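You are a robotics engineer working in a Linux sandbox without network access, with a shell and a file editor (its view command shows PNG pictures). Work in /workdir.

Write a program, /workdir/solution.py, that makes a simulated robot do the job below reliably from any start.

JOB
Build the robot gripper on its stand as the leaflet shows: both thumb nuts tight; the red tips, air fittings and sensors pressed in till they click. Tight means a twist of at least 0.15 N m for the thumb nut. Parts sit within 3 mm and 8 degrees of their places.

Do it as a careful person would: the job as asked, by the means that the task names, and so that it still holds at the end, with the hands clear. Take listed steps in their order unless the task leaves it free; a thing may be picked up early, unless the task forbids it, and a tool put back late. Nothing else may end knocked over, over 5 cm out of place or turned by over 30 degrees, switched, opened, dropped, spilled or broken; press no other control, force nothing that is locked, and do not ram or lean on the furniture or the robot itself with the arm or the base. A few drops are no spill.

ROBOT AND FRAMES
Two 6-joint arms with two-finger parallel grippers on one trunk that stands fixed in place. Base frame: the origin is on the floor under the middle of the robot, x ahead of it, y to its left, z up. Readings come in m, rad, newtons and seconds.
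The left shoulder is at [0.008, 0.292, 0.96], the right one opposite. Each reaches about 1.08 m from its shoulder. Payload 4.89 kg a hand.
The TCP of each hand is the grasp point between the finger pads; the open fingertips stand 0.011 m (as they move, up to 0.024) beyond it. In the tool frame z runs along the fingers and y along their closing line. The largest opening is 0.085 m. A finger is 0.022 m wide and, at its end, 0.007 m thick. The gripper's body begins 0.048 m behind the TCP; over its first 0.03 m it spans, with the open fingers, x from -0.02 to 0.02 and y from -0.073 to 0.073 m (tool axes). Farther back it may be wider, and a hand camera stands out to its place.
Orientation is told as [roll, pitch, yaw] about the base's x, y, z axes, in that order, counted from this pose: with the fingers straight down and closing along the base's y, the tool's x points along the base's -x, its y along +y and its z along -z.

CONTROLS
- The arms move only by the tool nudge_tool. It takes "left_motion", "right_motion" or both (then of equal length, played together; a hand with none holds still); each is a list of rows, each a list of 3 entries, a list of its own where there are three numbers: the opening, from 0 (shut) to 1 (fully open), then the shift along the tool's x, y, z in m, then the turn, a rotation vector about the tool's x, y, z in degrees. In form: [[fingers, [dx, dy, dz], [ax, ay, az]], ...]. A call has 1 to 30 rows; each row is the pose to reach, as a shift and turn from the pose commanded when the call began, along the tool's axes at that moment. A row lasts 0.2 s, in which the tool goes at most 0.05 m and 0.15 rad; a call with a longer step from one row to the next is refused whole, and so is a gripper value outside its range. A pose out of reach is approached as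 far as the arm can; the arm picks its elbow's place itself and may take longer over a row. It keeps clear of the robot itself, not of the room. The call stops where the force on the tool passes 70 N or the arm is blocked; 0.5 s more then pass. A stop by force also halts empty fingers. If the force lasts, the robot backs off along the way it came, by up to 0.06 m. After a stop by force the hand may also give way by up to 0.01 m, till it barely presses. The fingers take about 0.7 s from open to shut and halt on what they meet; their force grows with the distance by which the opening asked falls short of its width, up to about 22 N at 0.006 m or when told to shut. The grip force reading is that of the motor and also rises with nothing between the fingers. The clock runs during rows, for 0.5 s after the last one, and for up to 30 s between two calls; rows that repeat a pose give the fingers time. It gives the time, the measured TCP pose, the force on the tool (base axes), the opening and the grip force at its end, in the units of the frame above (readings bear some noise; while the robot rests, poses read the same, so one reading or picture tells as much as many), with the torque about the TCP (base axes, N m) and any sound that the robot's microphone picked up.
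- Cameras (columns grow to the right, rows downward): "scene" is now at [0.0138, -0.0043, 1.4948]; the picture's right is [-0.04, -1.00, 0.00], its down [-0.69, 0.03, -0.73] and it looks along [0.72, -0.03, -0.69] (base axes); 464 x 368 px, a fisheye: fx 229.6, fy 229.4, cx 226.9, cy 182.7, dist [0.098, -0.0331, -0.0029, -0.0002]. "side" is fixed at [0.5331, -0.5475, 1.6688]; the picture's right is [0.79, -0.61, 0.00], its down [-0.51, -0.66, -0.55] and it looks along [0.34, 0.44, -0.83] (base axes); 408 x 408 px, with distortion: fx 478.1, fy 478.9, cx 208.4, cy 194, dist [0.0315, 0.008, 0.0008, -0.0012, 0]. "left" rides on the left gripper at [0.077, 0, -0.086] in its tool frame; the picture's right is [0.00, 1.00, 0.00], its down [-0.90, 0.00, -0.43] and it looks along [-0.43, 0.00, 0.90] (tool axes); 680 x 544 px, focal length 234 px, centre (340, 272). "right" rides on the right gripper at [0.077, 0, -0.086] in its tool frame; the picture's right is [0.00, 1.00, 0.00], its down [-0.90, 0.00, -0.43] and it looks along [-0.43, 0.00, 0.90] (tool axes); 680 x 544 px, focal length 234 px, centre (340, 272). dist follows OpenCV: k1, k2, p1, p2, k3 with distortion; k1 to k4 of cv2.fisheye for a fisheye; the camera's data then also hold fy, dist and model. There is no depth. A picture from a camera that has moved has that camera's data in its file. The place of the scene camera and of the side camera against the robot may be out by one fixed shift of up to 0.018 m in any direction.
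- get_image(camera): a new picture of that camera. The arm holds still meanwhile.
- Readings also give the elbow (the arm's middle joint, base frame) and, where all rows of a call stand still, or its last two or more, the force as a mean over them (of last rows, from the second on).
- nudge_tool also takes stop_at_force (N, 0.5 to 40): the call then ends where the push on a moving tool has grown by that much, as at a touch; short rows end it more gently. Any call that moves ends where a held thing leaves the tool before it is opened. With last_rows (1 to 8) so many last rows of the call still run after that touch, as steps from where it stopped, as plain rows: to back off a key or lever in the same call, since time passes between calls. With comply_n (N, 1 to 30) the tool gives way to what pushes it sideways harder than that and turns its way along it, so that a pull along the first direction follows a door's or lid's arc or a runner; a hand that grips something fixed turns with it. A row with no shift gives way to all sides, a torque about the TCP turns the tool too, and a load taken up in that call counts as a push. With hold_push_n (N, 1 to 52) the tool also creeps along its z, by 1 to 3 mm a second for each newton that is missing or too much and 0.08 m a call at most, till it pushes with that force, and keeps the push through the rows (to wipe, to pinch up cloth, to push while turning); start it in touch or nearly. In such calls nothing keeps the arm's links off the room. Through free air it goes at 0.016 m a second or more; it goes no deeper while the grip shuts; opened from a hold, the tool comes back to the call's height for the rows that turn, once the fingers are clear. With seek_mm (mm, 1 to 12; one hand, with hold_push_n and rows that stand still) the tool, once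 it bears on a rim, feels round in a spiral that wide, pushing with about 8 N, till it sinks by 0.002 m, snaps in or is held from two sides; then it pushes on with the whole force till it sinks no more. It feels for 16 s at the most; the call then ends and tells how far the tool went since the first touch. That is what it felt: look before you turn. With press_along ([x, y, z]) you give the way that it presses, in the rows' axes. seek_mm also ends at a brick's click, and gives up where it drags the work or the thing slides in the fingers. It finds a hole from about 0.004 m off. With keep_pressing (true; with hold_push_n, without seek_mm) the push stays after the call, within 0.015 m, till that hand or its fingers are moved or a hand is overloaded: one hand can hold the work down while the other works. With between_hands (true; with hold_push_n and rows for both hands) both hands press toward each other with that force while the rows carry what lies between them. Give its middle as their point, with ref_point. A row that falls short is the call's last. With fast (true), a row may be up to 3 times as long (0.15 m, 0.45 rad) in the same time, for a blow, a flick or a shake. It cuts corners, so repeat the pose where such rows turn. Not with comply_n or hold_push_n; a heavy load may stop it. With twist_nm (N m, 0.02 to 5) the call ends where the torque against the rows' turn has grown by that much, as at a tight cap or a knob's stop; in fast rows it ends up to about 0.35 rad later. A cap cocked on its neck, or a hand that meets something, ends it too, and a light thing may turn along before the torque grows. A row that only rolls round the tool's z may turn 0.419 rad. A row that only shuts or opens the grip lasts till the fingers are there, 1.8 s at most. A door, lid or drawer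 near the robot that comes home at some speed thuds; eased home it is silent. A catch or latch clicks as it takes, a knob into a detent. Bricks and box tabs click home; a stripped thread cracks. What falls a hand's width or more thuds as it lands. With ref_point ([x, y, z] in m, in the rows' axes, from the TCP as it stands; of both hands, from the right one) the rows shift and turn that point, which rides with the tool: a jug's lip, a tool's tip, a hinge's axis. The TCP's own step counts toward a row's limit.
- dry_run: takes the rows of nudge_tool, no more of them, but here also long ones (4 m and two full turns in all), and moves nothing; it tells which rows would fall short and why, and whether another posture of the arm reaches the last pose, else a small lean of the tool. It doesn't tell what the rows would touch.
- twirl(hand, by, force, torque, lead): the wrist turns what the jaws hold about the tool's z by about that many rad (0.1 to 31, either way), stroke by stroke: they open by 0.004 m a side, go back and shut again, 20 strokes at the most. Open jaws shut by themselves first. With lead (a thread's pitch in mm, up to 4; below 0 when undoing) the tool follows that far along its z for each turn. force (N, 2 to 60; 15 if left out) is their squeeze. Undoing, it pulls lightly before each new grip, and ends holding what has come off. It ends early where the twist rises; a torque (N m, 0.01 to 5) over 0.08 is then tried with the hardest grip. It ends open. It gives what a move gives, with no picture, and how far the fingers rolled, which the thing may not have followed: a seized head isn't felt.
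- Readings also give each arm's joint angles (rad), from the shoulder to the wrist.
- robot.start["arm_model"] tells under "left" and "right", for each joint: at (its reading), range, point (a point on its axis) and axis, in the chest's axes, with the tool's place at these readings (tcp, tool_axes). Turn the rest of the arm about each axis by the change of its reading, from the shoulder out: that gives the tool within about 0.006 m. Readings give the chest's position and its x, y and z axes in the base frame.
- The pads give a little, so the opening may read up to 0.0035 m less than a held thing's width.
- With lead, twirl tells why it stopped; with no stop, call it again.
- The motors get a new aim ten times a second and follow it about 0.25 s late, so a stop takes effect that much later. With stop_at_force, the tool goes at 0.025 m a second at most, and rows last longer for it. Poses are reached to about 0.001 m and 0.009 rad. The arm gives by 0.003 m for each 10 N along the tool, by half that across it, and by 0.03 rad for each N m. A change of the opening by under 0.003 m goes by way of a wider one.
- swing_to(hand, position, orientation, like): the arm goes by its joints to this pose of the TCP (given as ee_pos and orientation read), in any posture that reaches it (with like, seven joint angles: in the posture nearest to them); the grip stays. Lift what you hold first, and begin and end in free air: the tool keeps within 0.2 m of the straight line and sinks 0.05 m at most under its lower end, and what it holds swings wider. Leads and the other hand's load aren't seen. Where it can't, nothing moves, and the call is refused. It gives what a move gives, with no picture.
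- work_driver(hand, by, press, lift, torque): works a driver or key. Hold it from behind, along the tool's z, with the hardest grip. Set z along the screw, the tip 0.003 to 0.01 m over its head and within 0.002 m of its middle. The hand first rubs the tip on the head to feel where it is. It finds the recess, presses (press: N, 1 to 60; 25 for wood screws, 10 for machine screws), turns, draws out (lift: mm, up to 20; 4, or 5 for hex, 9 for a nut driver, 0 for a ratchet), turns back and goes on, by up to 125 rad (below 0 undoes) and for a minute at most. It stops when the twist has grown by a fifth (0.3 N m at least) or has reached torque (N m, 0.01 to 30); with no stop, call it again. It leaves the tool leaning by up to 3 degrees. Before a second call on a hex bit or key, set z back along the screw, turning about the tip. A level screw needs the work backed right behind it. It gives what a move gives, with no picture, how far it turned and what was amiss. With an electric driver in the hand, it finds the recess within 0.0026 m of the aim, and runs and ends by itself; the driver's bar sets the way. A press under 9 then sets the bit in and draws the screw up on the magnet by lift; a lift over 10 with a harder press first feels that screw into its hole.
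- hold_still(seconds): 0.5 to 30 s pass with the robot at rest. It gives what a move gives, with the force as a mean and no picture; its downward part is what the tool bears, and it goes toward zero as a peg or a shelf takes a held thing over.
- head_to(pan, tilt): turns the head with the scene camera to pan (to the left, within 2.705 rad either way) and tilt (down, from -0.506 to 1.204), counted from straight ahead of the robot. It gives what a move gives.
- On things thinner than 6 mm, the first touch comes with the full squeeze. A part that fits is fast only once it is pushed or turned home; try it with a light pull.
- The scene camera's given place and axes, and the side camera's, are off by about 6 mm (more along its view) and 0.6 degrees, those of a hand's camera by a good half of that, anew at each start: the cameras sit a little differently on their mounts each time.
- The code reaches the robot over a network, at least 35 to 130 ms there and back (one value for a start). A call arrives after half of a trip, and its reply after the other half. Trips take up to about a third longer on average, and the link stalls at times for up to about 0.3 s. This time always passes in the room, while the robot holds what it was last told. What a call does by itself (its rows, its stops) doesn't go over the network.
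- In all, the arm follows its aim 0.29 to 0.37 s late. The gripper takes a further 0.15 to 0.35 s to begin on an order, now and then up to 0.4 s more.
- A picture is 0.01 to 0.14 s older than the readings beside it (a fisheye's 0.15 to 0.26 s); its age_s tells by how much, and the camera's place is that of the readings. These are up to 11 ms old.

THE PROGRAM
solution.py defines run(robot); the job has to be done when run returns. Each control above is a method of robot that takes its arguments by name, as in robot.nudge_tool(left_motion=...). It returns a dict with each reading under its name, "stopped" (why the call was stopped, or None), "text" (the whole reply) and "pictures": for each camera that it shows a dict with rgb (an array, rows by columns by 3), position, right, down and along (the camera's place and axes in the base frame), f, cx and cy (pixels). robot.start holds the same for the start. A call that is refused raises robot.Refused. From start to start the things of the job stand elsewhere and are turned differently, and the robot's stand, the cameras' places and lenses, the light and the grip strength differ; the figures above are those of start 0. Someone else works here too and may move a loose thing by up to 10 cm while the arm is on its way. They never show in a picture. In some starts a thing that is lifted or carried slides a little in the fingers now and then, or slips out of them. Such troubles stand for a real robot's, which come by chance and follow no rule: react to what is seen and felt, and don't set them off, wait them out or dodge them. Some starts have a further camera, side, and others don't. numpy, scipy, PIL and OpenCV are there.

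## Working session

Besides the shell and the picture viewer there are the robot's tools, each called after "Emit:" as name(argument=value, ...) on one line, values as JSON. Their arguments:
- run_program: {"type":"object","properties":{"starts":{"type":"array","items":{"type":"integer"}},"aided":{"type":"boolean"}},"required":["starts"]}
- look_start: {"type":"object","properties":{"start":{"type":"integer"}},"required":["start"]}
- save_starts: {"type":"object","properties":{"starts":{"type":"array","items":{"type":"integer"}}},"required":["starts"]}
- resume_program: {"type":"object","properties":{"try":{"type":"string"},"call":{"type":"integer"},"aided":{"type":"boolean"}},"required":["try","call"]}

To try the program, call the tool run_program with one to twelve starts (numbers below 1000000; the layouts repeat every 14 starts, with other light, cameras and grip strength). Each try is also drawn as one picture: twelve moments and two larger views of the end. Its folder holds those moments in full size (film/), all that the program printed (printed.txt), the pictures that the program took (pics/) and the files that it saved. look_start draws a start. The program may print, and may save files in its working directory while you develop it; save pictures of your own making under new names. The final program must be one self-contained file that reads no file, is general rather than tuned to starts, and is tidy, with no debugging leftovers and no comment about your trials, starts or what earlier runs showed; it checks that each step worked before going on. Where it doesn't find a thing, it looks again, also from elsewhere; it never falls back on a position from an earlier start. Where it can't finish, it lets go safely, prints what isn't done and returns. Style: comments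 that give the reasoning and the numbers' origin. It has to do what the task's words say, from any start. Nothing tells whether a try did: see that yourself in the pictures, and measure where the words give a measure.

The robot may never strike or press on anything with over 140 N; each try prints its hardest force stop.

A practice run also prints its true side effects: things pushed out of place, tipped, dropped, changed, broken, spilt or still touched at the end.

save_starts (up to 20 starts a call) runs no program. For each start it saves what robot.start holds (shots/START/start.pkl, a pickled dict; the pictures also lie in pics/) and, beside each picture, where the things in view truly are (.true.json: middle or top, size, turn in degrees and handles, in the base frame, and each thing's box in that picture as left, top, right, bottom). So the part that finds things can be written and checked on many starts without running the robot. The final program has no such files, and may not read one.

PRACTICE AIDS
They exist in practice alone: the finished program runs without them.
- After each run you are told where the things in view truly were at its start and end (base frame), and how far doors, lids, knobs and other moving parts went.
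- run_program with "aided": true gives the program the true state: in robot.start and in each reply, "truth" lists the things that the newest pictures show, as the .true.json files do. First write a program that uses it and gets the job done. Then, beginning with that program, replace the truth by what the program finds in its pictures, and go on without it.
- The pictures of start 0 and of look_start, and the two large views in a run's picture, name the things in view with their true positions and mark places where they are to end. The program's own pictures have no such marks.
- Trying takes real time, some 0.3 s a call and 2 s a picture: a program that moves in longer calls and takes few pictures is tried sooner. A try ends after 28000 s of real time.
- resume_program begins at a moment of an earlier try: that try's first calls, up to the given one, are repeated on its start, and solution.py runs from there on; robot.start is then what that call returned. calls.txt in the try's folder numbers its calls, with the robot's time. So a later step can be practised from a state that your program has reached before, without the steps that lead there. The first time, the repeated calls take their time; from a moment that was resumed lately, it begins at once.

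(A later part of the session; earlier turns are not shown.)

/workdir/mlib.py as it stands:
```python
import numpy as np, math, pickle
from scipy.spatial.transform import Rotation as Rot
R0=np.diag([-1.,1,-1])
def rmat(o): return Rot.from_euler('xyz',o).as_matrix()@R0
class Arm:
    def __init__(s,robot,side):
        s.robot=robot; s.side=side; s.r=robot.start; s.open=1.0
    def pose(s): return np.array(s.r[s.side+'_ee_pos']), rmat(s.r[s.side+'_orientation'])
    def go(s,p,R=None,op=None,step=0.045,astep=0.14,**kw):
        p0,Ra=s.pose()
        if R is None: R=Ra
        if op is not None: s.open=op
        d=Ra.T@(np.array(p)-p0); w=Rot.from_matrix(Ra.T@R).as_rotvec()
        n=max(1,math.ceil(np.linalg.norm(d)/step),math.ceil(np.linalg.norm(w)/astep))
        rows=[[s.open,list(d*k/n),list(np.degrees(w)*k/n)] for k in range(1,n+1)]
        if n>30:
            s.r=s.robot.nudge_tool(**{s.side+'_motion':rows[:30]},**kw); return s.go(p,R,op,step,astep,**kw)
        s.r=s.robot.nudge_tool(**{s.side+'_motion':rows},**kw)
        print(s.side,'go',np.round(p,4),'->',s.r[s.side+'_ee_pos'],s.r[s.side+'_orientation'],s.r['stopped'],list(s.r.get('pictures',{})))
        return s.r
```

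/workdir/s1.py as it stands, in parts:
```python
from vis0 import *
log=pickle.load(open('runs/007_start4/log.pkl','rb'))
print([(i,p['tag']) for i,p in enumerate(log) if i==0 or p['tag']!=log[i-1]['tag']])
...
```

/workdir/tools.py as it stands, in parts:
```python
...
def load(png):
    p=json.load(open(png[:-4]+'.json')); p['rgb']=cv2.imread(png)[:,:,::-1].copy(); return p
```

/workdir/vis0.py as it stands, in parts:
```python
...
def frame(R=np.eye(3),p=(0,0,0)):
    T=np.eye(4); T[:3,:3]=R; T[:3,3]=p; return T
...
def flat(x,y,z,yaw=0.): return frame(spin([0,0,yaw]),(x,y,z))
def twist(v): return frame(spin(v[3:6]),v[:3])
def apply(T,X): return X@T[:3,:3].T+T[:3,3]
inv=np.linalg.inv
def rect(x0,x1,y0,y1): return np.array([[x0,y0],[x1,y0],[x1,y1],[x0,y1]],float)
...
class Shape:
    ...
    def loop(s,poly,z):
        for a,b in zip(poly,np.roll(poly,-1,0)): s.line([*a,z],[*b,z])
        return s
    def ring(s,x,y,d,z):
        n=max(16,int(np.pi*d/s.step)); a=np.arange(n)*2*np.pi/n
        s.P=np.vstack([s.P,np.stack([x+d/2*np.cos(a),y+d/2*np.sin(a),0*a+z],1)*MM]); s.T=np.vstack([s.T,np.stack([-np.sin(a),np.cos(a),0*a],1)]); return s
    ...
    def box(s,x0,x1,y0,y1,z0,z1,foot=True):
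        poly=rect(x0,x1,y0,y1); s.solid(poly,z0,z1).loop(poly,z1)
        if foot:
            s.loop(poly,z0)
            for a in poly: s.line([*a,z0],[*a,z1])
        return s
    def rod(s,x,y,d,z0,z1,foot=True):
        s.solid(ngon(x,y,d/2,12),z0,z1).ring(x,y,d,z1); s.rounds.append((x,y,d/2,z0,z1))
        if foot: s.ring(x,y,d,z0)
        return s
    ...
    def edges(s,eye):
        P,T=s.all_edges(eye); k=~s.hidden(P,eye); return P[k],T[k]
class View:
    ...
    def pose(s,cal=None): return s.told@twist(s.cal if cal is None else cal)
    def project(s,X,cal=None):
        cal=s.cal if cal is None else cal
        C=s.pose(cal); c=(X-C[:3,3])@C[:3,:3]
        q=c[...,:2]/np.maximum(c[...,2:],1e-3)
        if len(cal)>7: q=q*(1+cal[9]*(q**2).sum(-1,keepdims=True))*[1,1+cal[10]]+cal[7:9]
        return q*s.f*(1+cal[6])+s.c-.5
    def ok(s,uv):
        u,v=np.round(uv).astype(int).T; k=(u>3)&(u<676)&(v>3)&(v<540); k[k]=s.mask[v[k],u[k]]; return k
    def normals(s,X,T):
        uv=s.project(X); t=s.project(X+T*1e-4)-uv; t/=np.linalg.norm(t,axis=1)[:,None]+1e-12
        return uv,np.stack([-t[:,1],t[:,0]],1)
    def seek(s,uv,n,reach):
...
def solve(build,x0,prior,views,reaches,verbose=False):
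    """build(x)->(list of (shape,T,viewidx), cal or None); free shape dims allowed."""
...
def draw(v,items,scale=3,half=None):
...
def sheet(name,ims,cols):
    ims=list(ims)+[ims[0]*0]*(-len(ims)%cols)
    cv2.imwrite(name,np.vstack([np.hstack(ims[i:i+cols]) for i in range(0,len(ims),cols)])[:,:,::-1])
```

View /workdir/v/a.png

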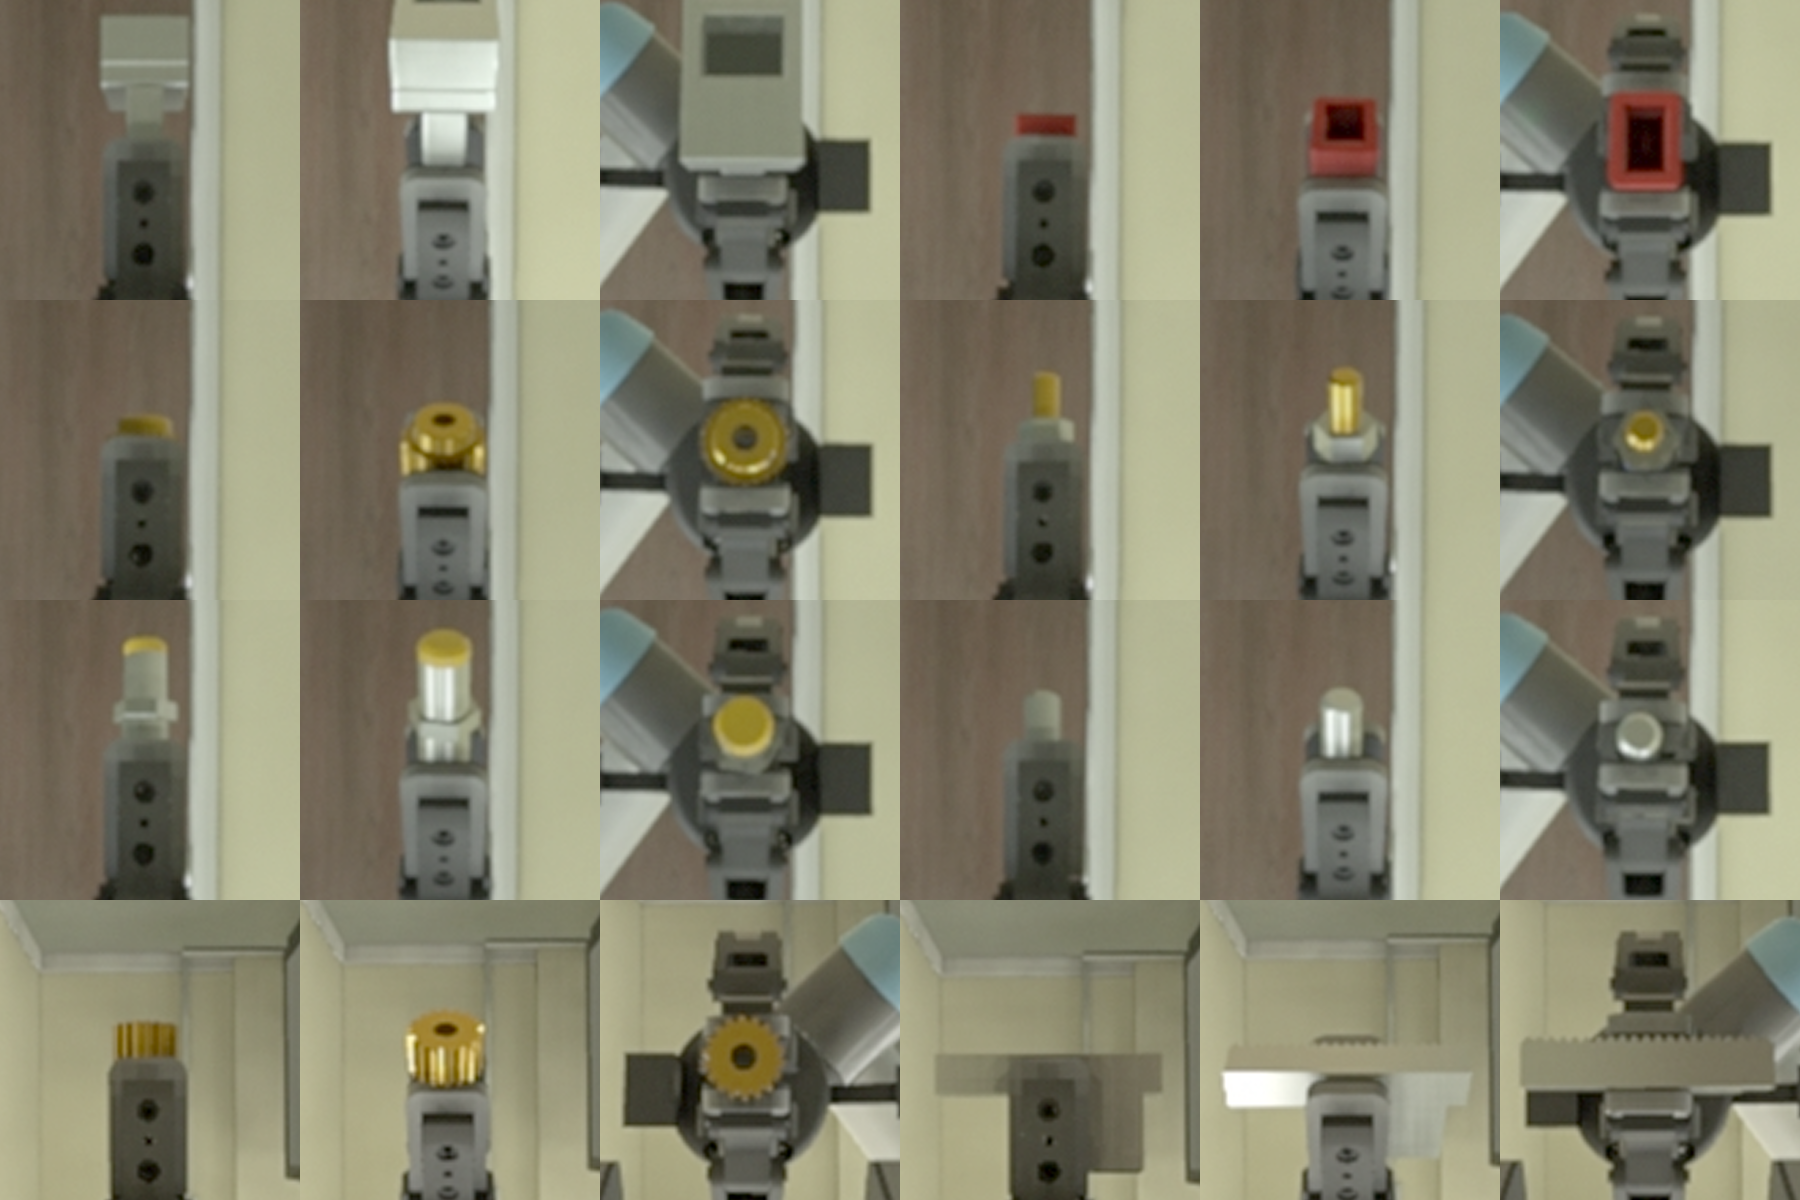

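View /workdir/v/b.png

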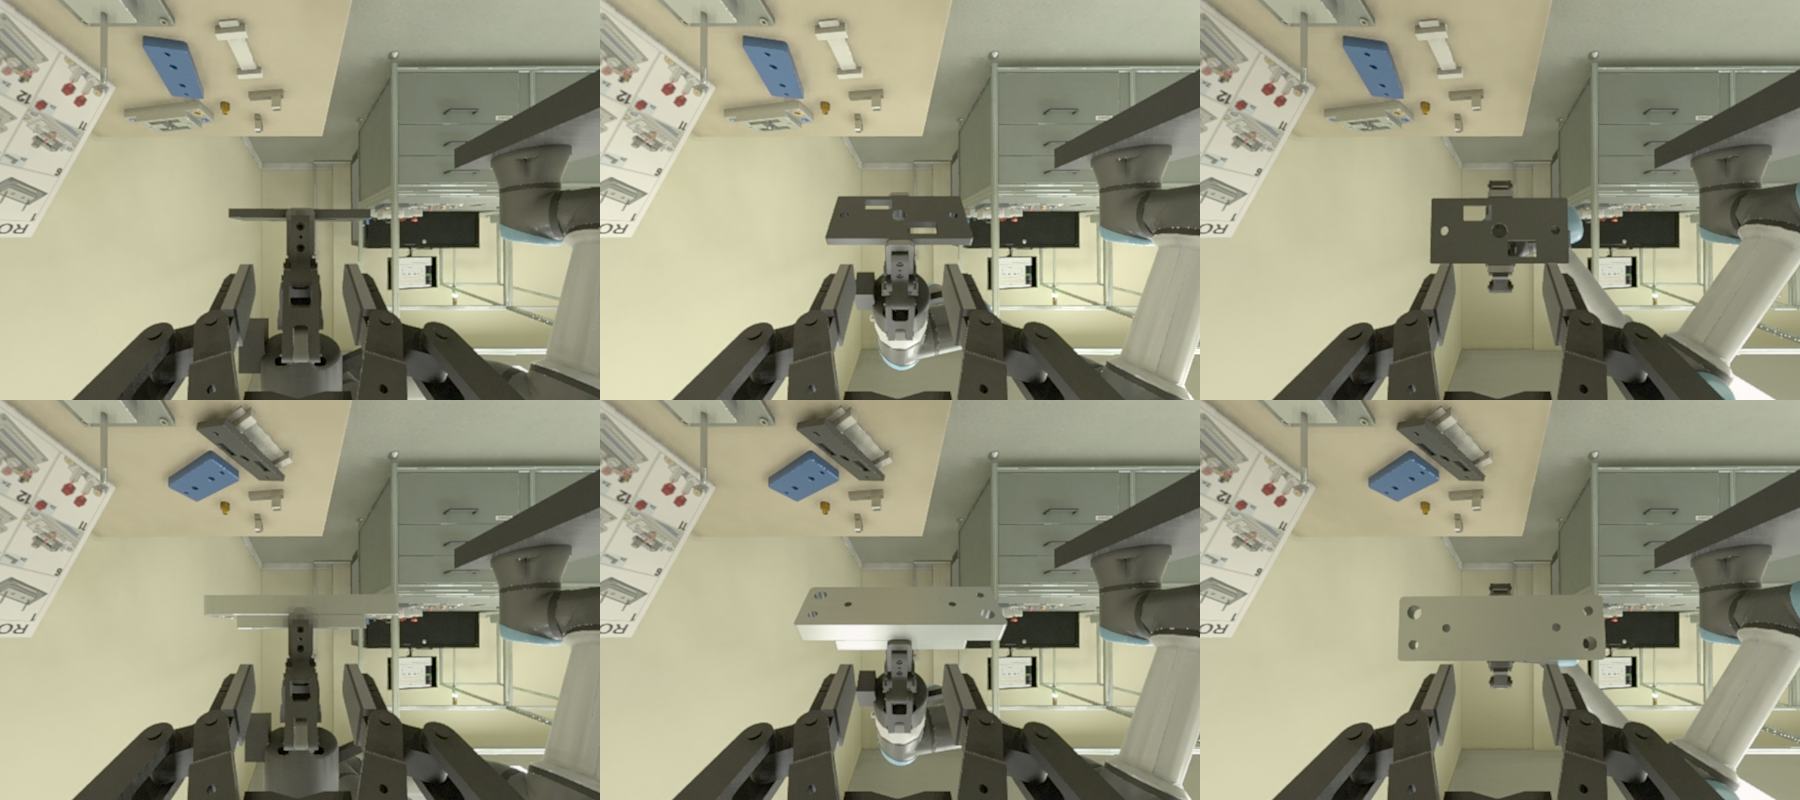

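```bash
cd /workdir; cat > m1.py <<'E'
from vis0 import *
import sys
np.set_printoptions(suppress=True,precision=4,linewidth=170)
log=pickle.load(open('runs/007_start4/log.pkl','rb'))
V=[View(p) for p in log]
def stand():
    s=Shape(2.5).box(-84.3,84.3,-54.4,54.4,0,9.4,foot=False).box(-57.6,57.6,-27.65,27.65,10,29.5,foot=False)
    for a in (-1,1):
        s.ring(a*22,0,11.05,29.5).rod(a*47,0,5.75,30,102.2,foot=False)
        for b in (-1,1): s.ring(a*76,b*46,8.75,13).ring(a*76,b*46,4.2,13)
    return s
def score(sh,T,idx):
    t=0
    for i in idx:
        v=V[i]; P,Tn=sh.edges(apply(inv(T),v.pose()[:3,3])); uv,n=v.normals(apply(T,P),Tn@T[:3,:3].T); k=v.ok(uv)
        off,w=v.seek(uv[k],n[k],2); t+=(w*np.exp(-off**2)).mean()/len(idx)
    return t
if __name__=='__main__':
  sh=stand(); cals={}
  for side,idx in (('right',range(6)),('left',range(24,30))):
    best=None
    for x0 in (0.86,0.875):
      for y0 in (0.0,0.02,0.04):
        x,sd=solve(lambda x:([(sh,flat(*x[:4]),idx)],x[4:]),np.r_[x0,y0,0.74,-np.pi/2,np.zeros(7)],np.r_[.02,.02,1e-5,.05,[.005]*3,[.01]*3,.003],V,[14,10,8,6,4,3,2,2])
        sc=score(sh,flat(*x[:4]),idx)
        if best is None or sc>best[0]: best=(sc,x,sd)
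    print(side,*best); cals[side]=best[1][4:]
  pickle.dump(cals,open('cal7.pkl','wb'))
E
python3 m1.py; cat > s2.py <<'E'
from m1 import *
cals=pickle.load(open('cal7.pkl','rb'))
for v,p in zip(V,log): v.cal=cals[p['side']]
def crop(v,X,h,n=440):
    c=v.project(np.array(X)); A=np.array([[n/2/h,0,0],[0,n/2/h,0]]); A[:,2]=A[0,0]*(h-c)
    return cv2.warpAffine((255*(v.rgb/255.)**.7).astype(np.uint8),A,(n,n),flags=cv2.INTER_CUBIC)
if __name__=='__main__':
    sheet('v/a.png',[crop(V[i],[0.721,-0.116,0.775],60) for i in (6,7,8,50)]+[crop(V[i],[0.711,0.243,0.757],60) for i in (42,43,44,45)]+[crop(V[i],[0.928,0.311,0.76],130) for i in (30,31,32,33)],4)
E
python3 s2.py
```

```text
right 0.7104806312796634 [ 0.8549  0.0101  0.74   -1.5676  0.0004 -0.0029 -0.0055  0.0008  0.0024  0.0005  0.0049] [0.     0.     0.     0.002  0.0002 0.0002 0.0005 0.0008 0.0009 0.0017 0.0021]
left 0.6655892438647223 [ 0.8549  0.0101  0.74   -1.5649  0.0009  0.0012 -0.0036 -0.005   0.0027 -0.0088  0.0037] [0.     0.     0.     0.002  0.0002 0.0002 0.0005 0.0008 0.0009 0.0018 0.0021]
```

View /workdir/v/a.png

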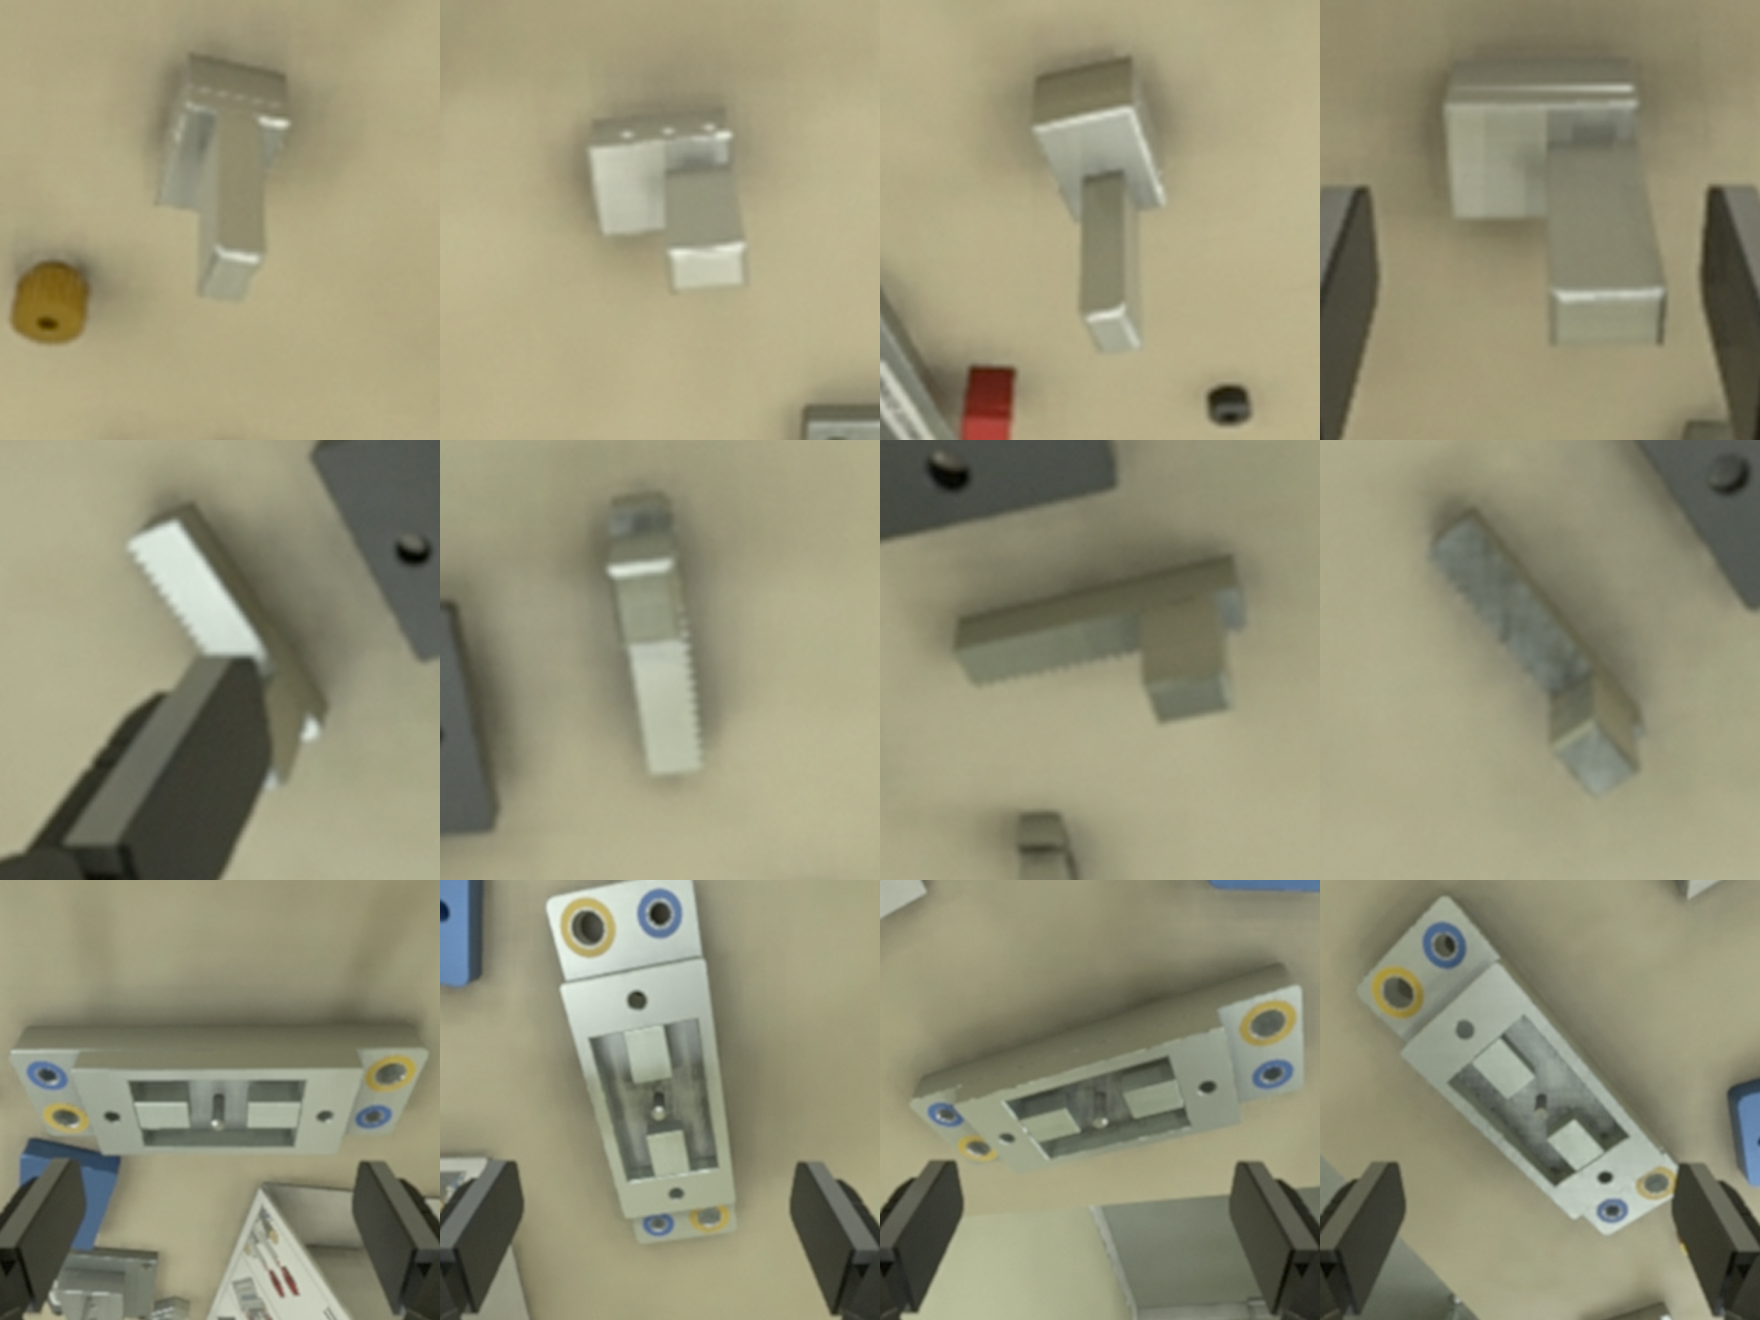

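```bash
cd /workdir; cat > m2.py <<'E'
from s2 import *
def finger(d):
    a,y0,y1,h,b,c0,c1,H=d
    return Shape(1.13).box(-a,a,y0,y1,0,h).box(-b,b,c0,c1,h,H)
def rack(d):
    L,y0,y1,h,p0,p1,q0,H=d
    return Shape(1.13).box(-L,L,y0,y1,0,h).box(p0,p1,q0,y1,h,H)
def housing(d):
    L,W,h,l,H,px,py,ix,iy,hx,hd,ox,oy,r1,r2,r3,r4,pd,pz,iz=d
    s=Shape(1.63).box(-L,L,-W,W,0,h,foot=False).box(-l,l,-W,W,h,H,foot=False)
    s.loop(rect(-px,px,-py,py),H)
    for a in (-1,1):
        s.loop(rect(a*ix,a*px,-iy,iy),iz).ring(a*hx,0,hd,H)
        s.ring(a*ox,a*oy,r1,h+.1).ring(a*ox,a*oy,r2,h+.1).ring(a*ox,-a*oy,r3,h+.1).ring(a*ox,-a*oy,r4,h+.1)
    return s.ring(0,0,pd,pz)
def adapter(d):
    L,W,h,hx,hd,dx,dd=d
    s=Shape(1.63).box(-L,L,-W,W,0,h,foot=False)
    for a in (-1,1): s.ring(a*hx,0,hd,h).ring(a*dx,0,dd,h)
    return s
def cover(d):
    L,W,h,hx,hd,cd,x0,x1,y0,y1=d
    s=Shape(1.63).box(-L,L,-W,W,12,h,foot=False).ring(0,0,cd,h)
    for a in (-1,1): s.ring(a*hx,0,hd,h).loop(a*rect(x0,x1,y0,y1),h)
    return s
def nut(d): return Shape(1.13).rod(0,0,d[0],d[1],d[2]).ring(0,0,d[3],d[2])
def pinion(d): return Shape(1.13).rod(0,0,d[0],0,d[1]).rod(0,0,d[2],d[1],d[3]).ring(0,0,d[4],d[3])
def tip(d): return Shape(1.13).box(-d[0],d[0],-d[1],d[1],0,d[2])
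def dowel(d): return Shape(1.13).rod(0,0,d[0],0,d[1])
def fitting(d): return Shape(1.13).rod(0,0,d[0],0,d[1]).rod(0,0,d[2],d[1],d[3]).rod(0,0,d[4],d[3],d[5]).rod(0,0,d[6],d[5],d[7]).ring(0,0,d[8],d[7])
def sensor(d): return Shape(1.13).rod(0,0,d[0],0,d[1]).rod(0,0,d[2],d[1],d[3]).rod(0,0,d[4],d[3],d[5]).rod(0,0,d[6],d[5],d[7])
jobs=[(finger,[12,-17,17,20,4.5,-17,-1,60],(0.721,-0.116,-175),(6,7,8,50)),
(rack,[32,-6,6.5,12,12,27,-5.5,34],(0.711,0.243,-173),(43,44,45,90)),
(housing,[88,28,22,58,34,33,22,11,9,47,7.5,74,14,20,12,17,8,5,36,34],(0.928,0.311,-169),(30,31,32,33)),
(adapter,[58,28,14,47,7.5,22,11],(0.841,0.18,79),(34,35,36,37)),
(cover,[58,28,20,47,7.5,13,7,31,8,22],(0.732,0.145,-85),(38,39,40,41)),
(nut,[21,5,18,6],(0.695,-0.193,0),(9,10,11,60)),
(pinion,[19,10,12,20,6],(0.798,0.28,0),(46,47,48,49,85)),
(tip,[8.5,11.5,22],(0.781,-0.001,-17),(12,13,14,55)),
(dowel,[10,28],(0.738,-0.379,0),(21,22,23,75)),
(fitting,[7,13,15,19,12,33,14,38,6],(0.743,-0.297,0),(15,16,17,65)),
(sensor,[11,18,17,22,12,33,14,48],(0.847,-0.157,0),(18,19,20,70))]
ims=[]
for f,d,(x,y,a),idx in jobs:
    pr=np.r_[.001,.001,.02,[1.5]*len(d)]
    X,sd=solve(lambda X:([(f(X[3:]),flat(X[0],X[1],0.74,X[2]),idx)],None),np.r_[x,y,np.radians(a),d],pr,V,[5,4,3,3,2,2,1.5,1.5])
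    print(f.__name__,((X[:2]-[x,y])*1e3).round(1),round(np.degrees(X[2]),1),X[3:].round(1))
    ims+=[draw(V[i],[(f(X[3:]),flat(X[0],X[1],0.74,X[2]))],450 if f in (housing,cover) else 300) for i in (idx[0],idx[1])]
sheet('v/a.png',[im for im in ims if len(im)==300],6); sheet('v/b.png',[im for im in ims if len(im)==450],4)
E
python3 m2.py
```

```text
finger [-0.2  0.2] -174.5 [ 12.  -17.2  16.6  17.5   4.9 -17.   -0.9  58.2]
rack [0.3 0. ] -172.5 [31.7 -5.7  6.5 11.  11.  27.3 -5.8 32. ]
housing [-0.5 -0.6] -169.1 [87.4 27.8 17.5 57.6 29.3 35.4 21.8 11.   9.1 46.7  6.6 74.7 13.9 20.7 11.9 16.7  7.1  5.7 34.1 32.6]
adapter [ 0.4 -0.3] 79.0 [57.7 27.9 12.7 46.9  6.3 22.   9.8]
cover [ 0.5 -0.3] -84.3 [57.4 27.5 19.  46.9  6.6 12.3  6.8 31.4  8.5 21.6]
nut [0.3 0.3] -0.0 [21.4  4.4 16.9  5.8]
pinion [ 0.1 -0.3] 0.0 [18.6 10.3 10.4 19.9  5.9]
tip [ 0.3 -0.3] -16.6 [ 8.2 11.2 19.5]
dowel [-0.2 -0.5] 0.0 [ 9.9 26.3]
fitting [0.  0.2] 0.0 [ 7.1 12.5 13.2 21.7 13.  32.8 13.8 36.7  4.9]
sensor [-0.1  0.2] 0.0 [11.3 20.5 16.  22.2 12.6 35.3 13.  45.7]
```

View /workdir/v/a.png

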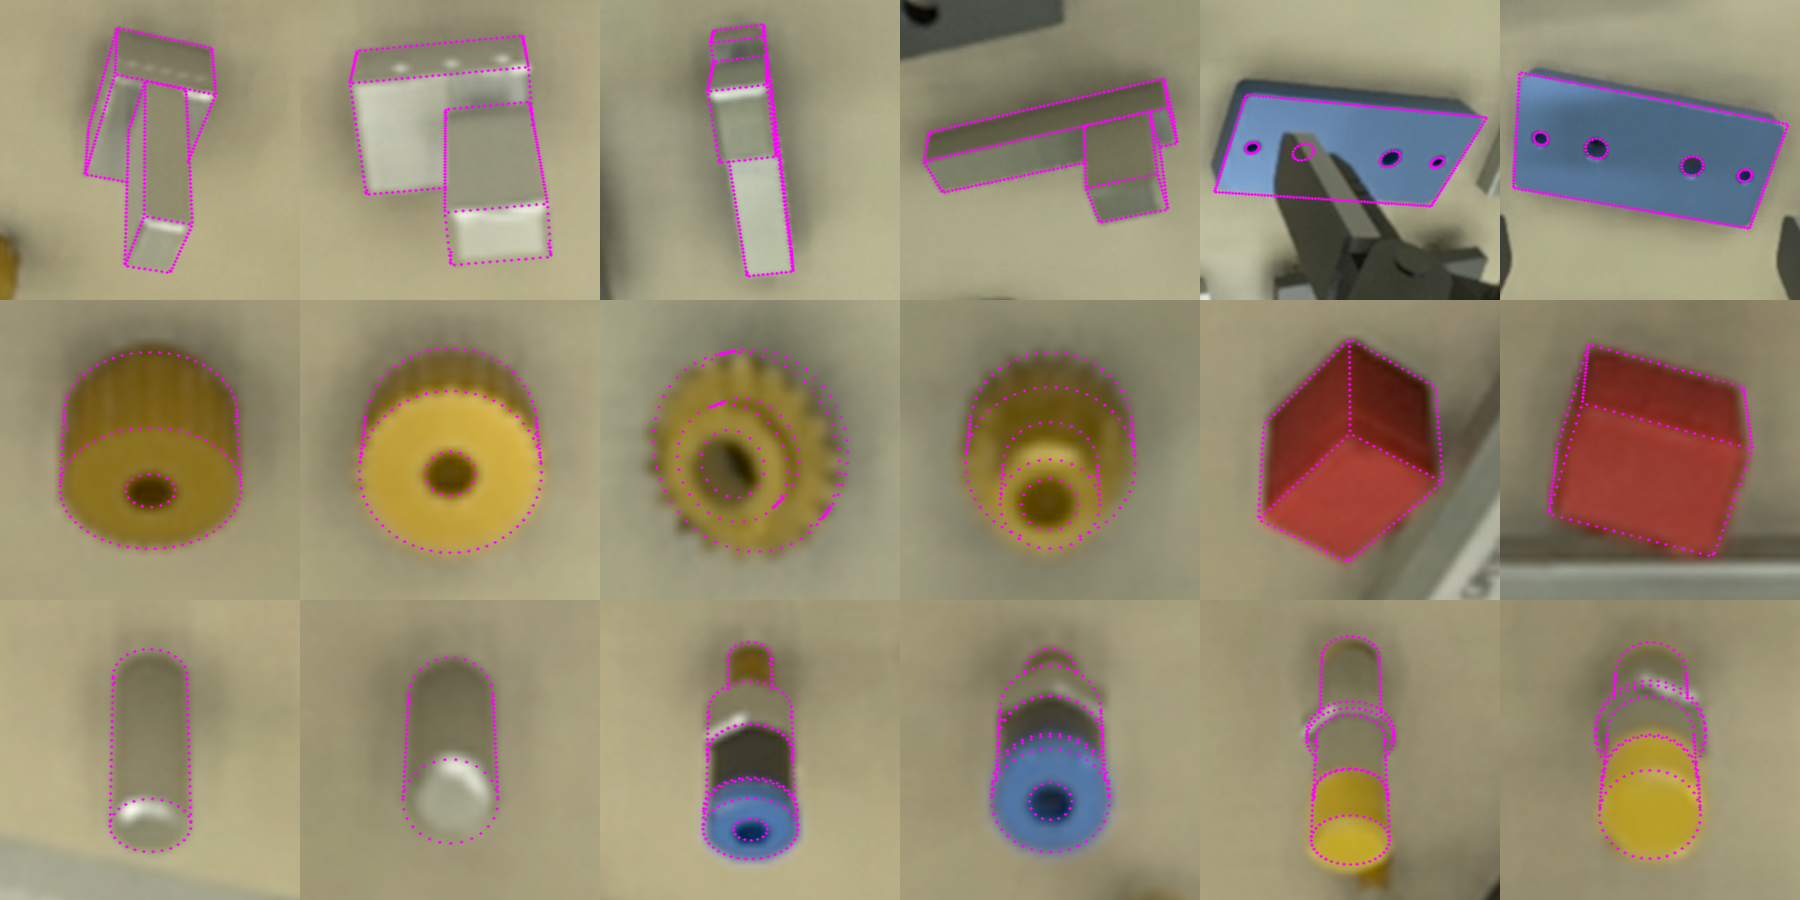

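View /workdir/v/b.png

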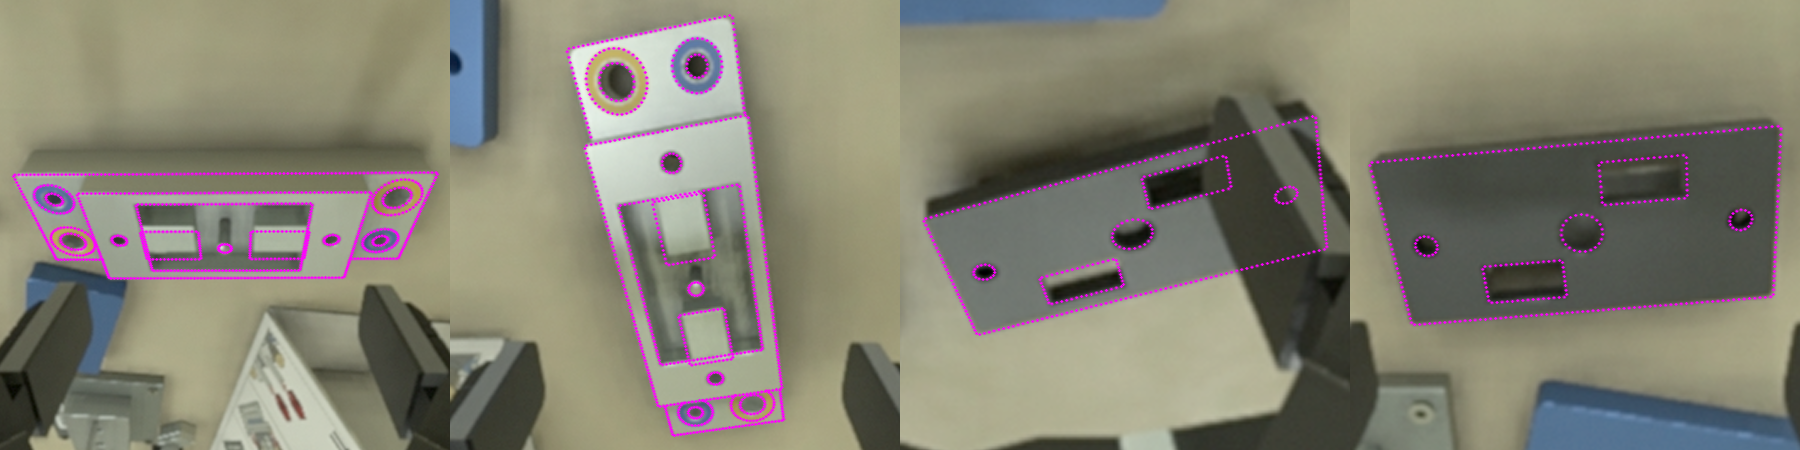

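```bash
cd /workdir; cat > m3.py <<'E'
from s2 import *
import io,contextlib
src=open('m2.py').read().split('jobs=')[0]; exec(src)
def H2(d): return housing(list(d)+[d[4]])
d=[87.4,27.8,17.5,57.6,29.3,35.4,21.8,11,8.5,46.7,6.6,74.7,13.9,20.7,11.9,16.7,7.1,5,34.1]
X,sd=solve(lambda X:([(H2(X[3:]),flat(X[0],X[1],0.74,X[2]),(30,31,32,33))],None),np.r_[.9275,.3104,np.radians(-169.1),d],np.r_[.001,.001,.02,[1]*len(d)],V,[4,3,2,2,1.5,1.5]); print(X[3:].round(1))
hs=H2(X[3:]); Th=flat(X[0],X[1],0.74,X[2])
G=inv(V[105].tool)@Th
ims=[]
for i in (106,):
    Y,sd=solve(lambda Y:([(hs,V[i].tool@twist(Y)@G,[i])],None),np.zeros(6),[.003]*3+[.05]*3,V,[12,8,6,4,3,2]); print(Y)
    ims.append(draw(V[i],[(hs,V[i].tool@twist(Y)@G)],450))
def under(d):
    a,y0,y1,s,c0,c1=d
    return Shape(1.13).loop(rect(-a,a,y0,y1),0).loop(rect(-s,s,c0,c1),0)
def tool(i): p,R=log[i]['other']; return frame(R,p)
G=flat(0,-0.0088,0.06,np.pi)@frame(np.diag([-1.,1,-1]))
for i,G,d in ((54,frame(np.diag([1.,-1,-1]),(0,-0.0088,0.06)),[12,-17,17,8.3,.2,12.8]),(59,frame(np.diag([1.,-1,-1]),(0,0,0.032)),[8.5,-11.5,11.5,5.3,-8.5,8.5])):
    V[i].mask[:]=True
    Y,sd=solve(lambda Y:([(under(Y[6:]),tool(i)@G@twist(Y),[i])],None),np.r_[np.zeros(6),d],[.002]*3+[.01]*3+[.01,.01,.01,1,1,1],V,[6,5,4,3,2,2]); print(Y)
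    ims.append(draw(V[i],[(under(Y[6:]),tool(i)@G@twist(Y))],450))
ims+=[crop(V[i],apply(V[i].tool,np.array([0,0,.025])),70,450) for i in (80,51,56,61,66,71,76,86,91)]
sheet('v/a.png',ims,4)
E
python3 m3.py; grep -B6 "collar WIDTH" runs/007_start4/printed.txt | cut -c1-120
```

```text
[87.4 27.8 17.5 57.6 29.2 35.4 21.8 12.8  8.3 46.7  6.5 74.7 13.9 20.7 11.9 16.7  7.   5.6 33.9]
[ 0.0002 -0.0002  0.0004 -0.0026 -0.0082 -0.0099]
[  0.0006  -0.0003   0.0003  -0.0007  -0.0003  -0.0026  11.9994 -17.0002  17.0002   7.881    0.4905  12.5466]
[ -0.      -0.0007  -0.0015  -0.0003   0.       0.0001   8.5004 -11.5002  11.5001   4.3063  -7.4037   8.3711]
right go [ 0.738 -0.379  0.9  ] -> [0.7381, -0.3789, 0.8995] [0.007, -0.002, 0.0] None []
right go [0.7   0.021 0.9  ] -> [0.6986, 0.0193, 0.9002] [0.0, 0.002, 0.0] None []
right go [0.7   0.021 0.83 ] -> [0.7004, 0.0198, 0.8558] [0.0, 0.002, 0.0] None []
right go [0.7   0.021 0.83 ] -> [0.7004, 0.0197, 0.8559] [0.0, 0.002, 0.0] None []
right go [0.7   0.021 0.766] -> [0.7004, 0.0197, 0.8559] [0.0, 0.002, 0.0] None []
right go [0.7   0.021 0.766] -> [0.7001, 0.0203, 0.856] [0.002, 0.003, 0.0] None []
spacer collar WIDTH 0.0 21.0
```

View /workdir/v/a.png

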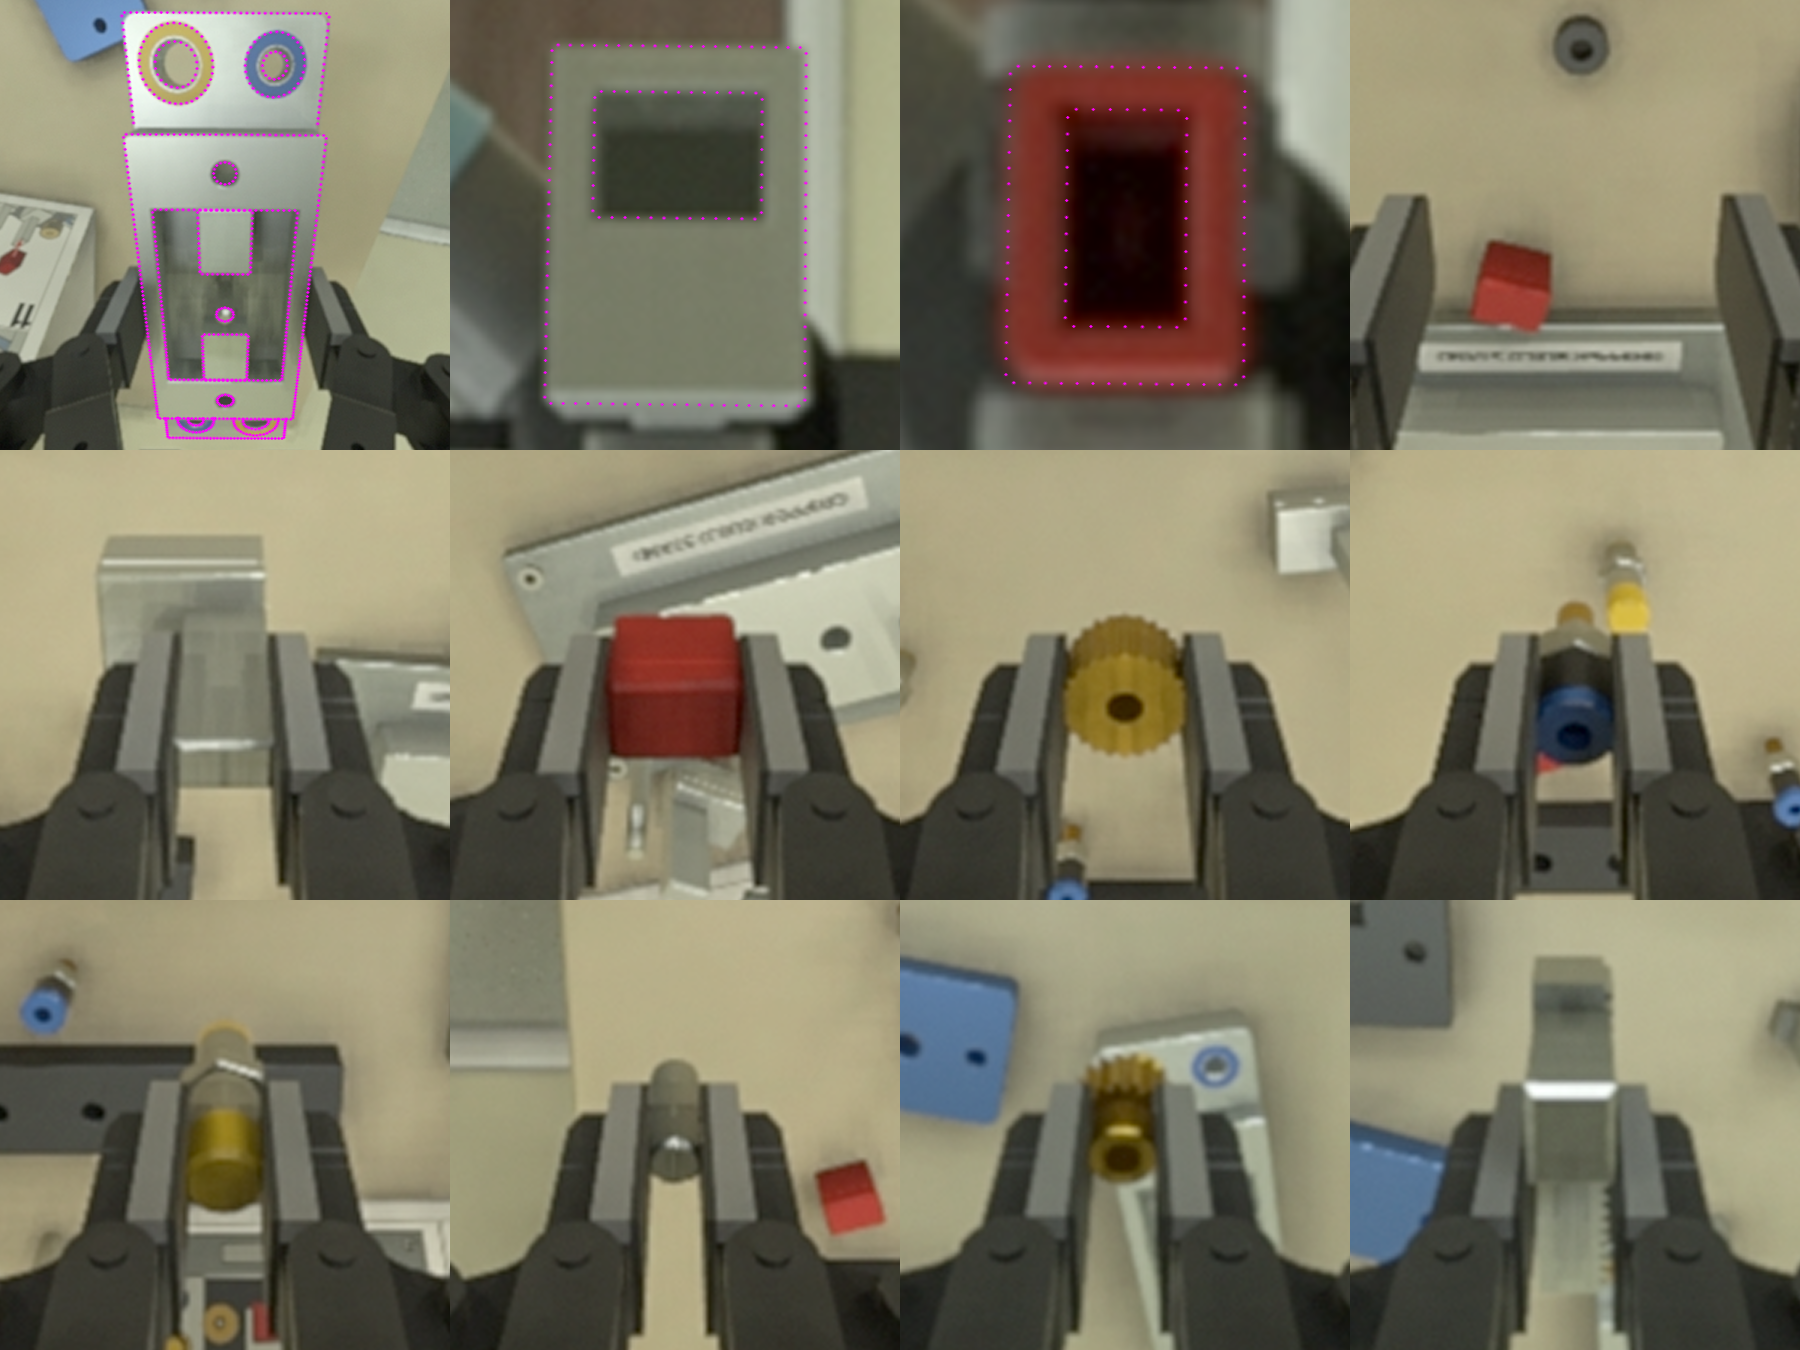

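```bash
cd /workdir
cat > e5.py <<'E'
def run(robot):
    R=Arm(robot,'right'); L=Arm(robot,'left'); log=[]
    for A,y in ((R,-0.2),(L,0.28)):
        A.go([0.80,y,1.10],rmat([0,0,math.copysign(0.6,-y)]))
    for A in (R,L):
        p=dict(robot.get_image(camera=A.side)['pictures'][A.side]); p['side']=A.side; p['tcp']=A.r[A.side+'_ee_pos']; p['ori']=A.r[A.side+'_orientation']; log.append(p)
    pickle.dump(log,open('log.pkl','wb'))
E
cat mlib.py e5.py > solution.py
```

```text
(no output)
```

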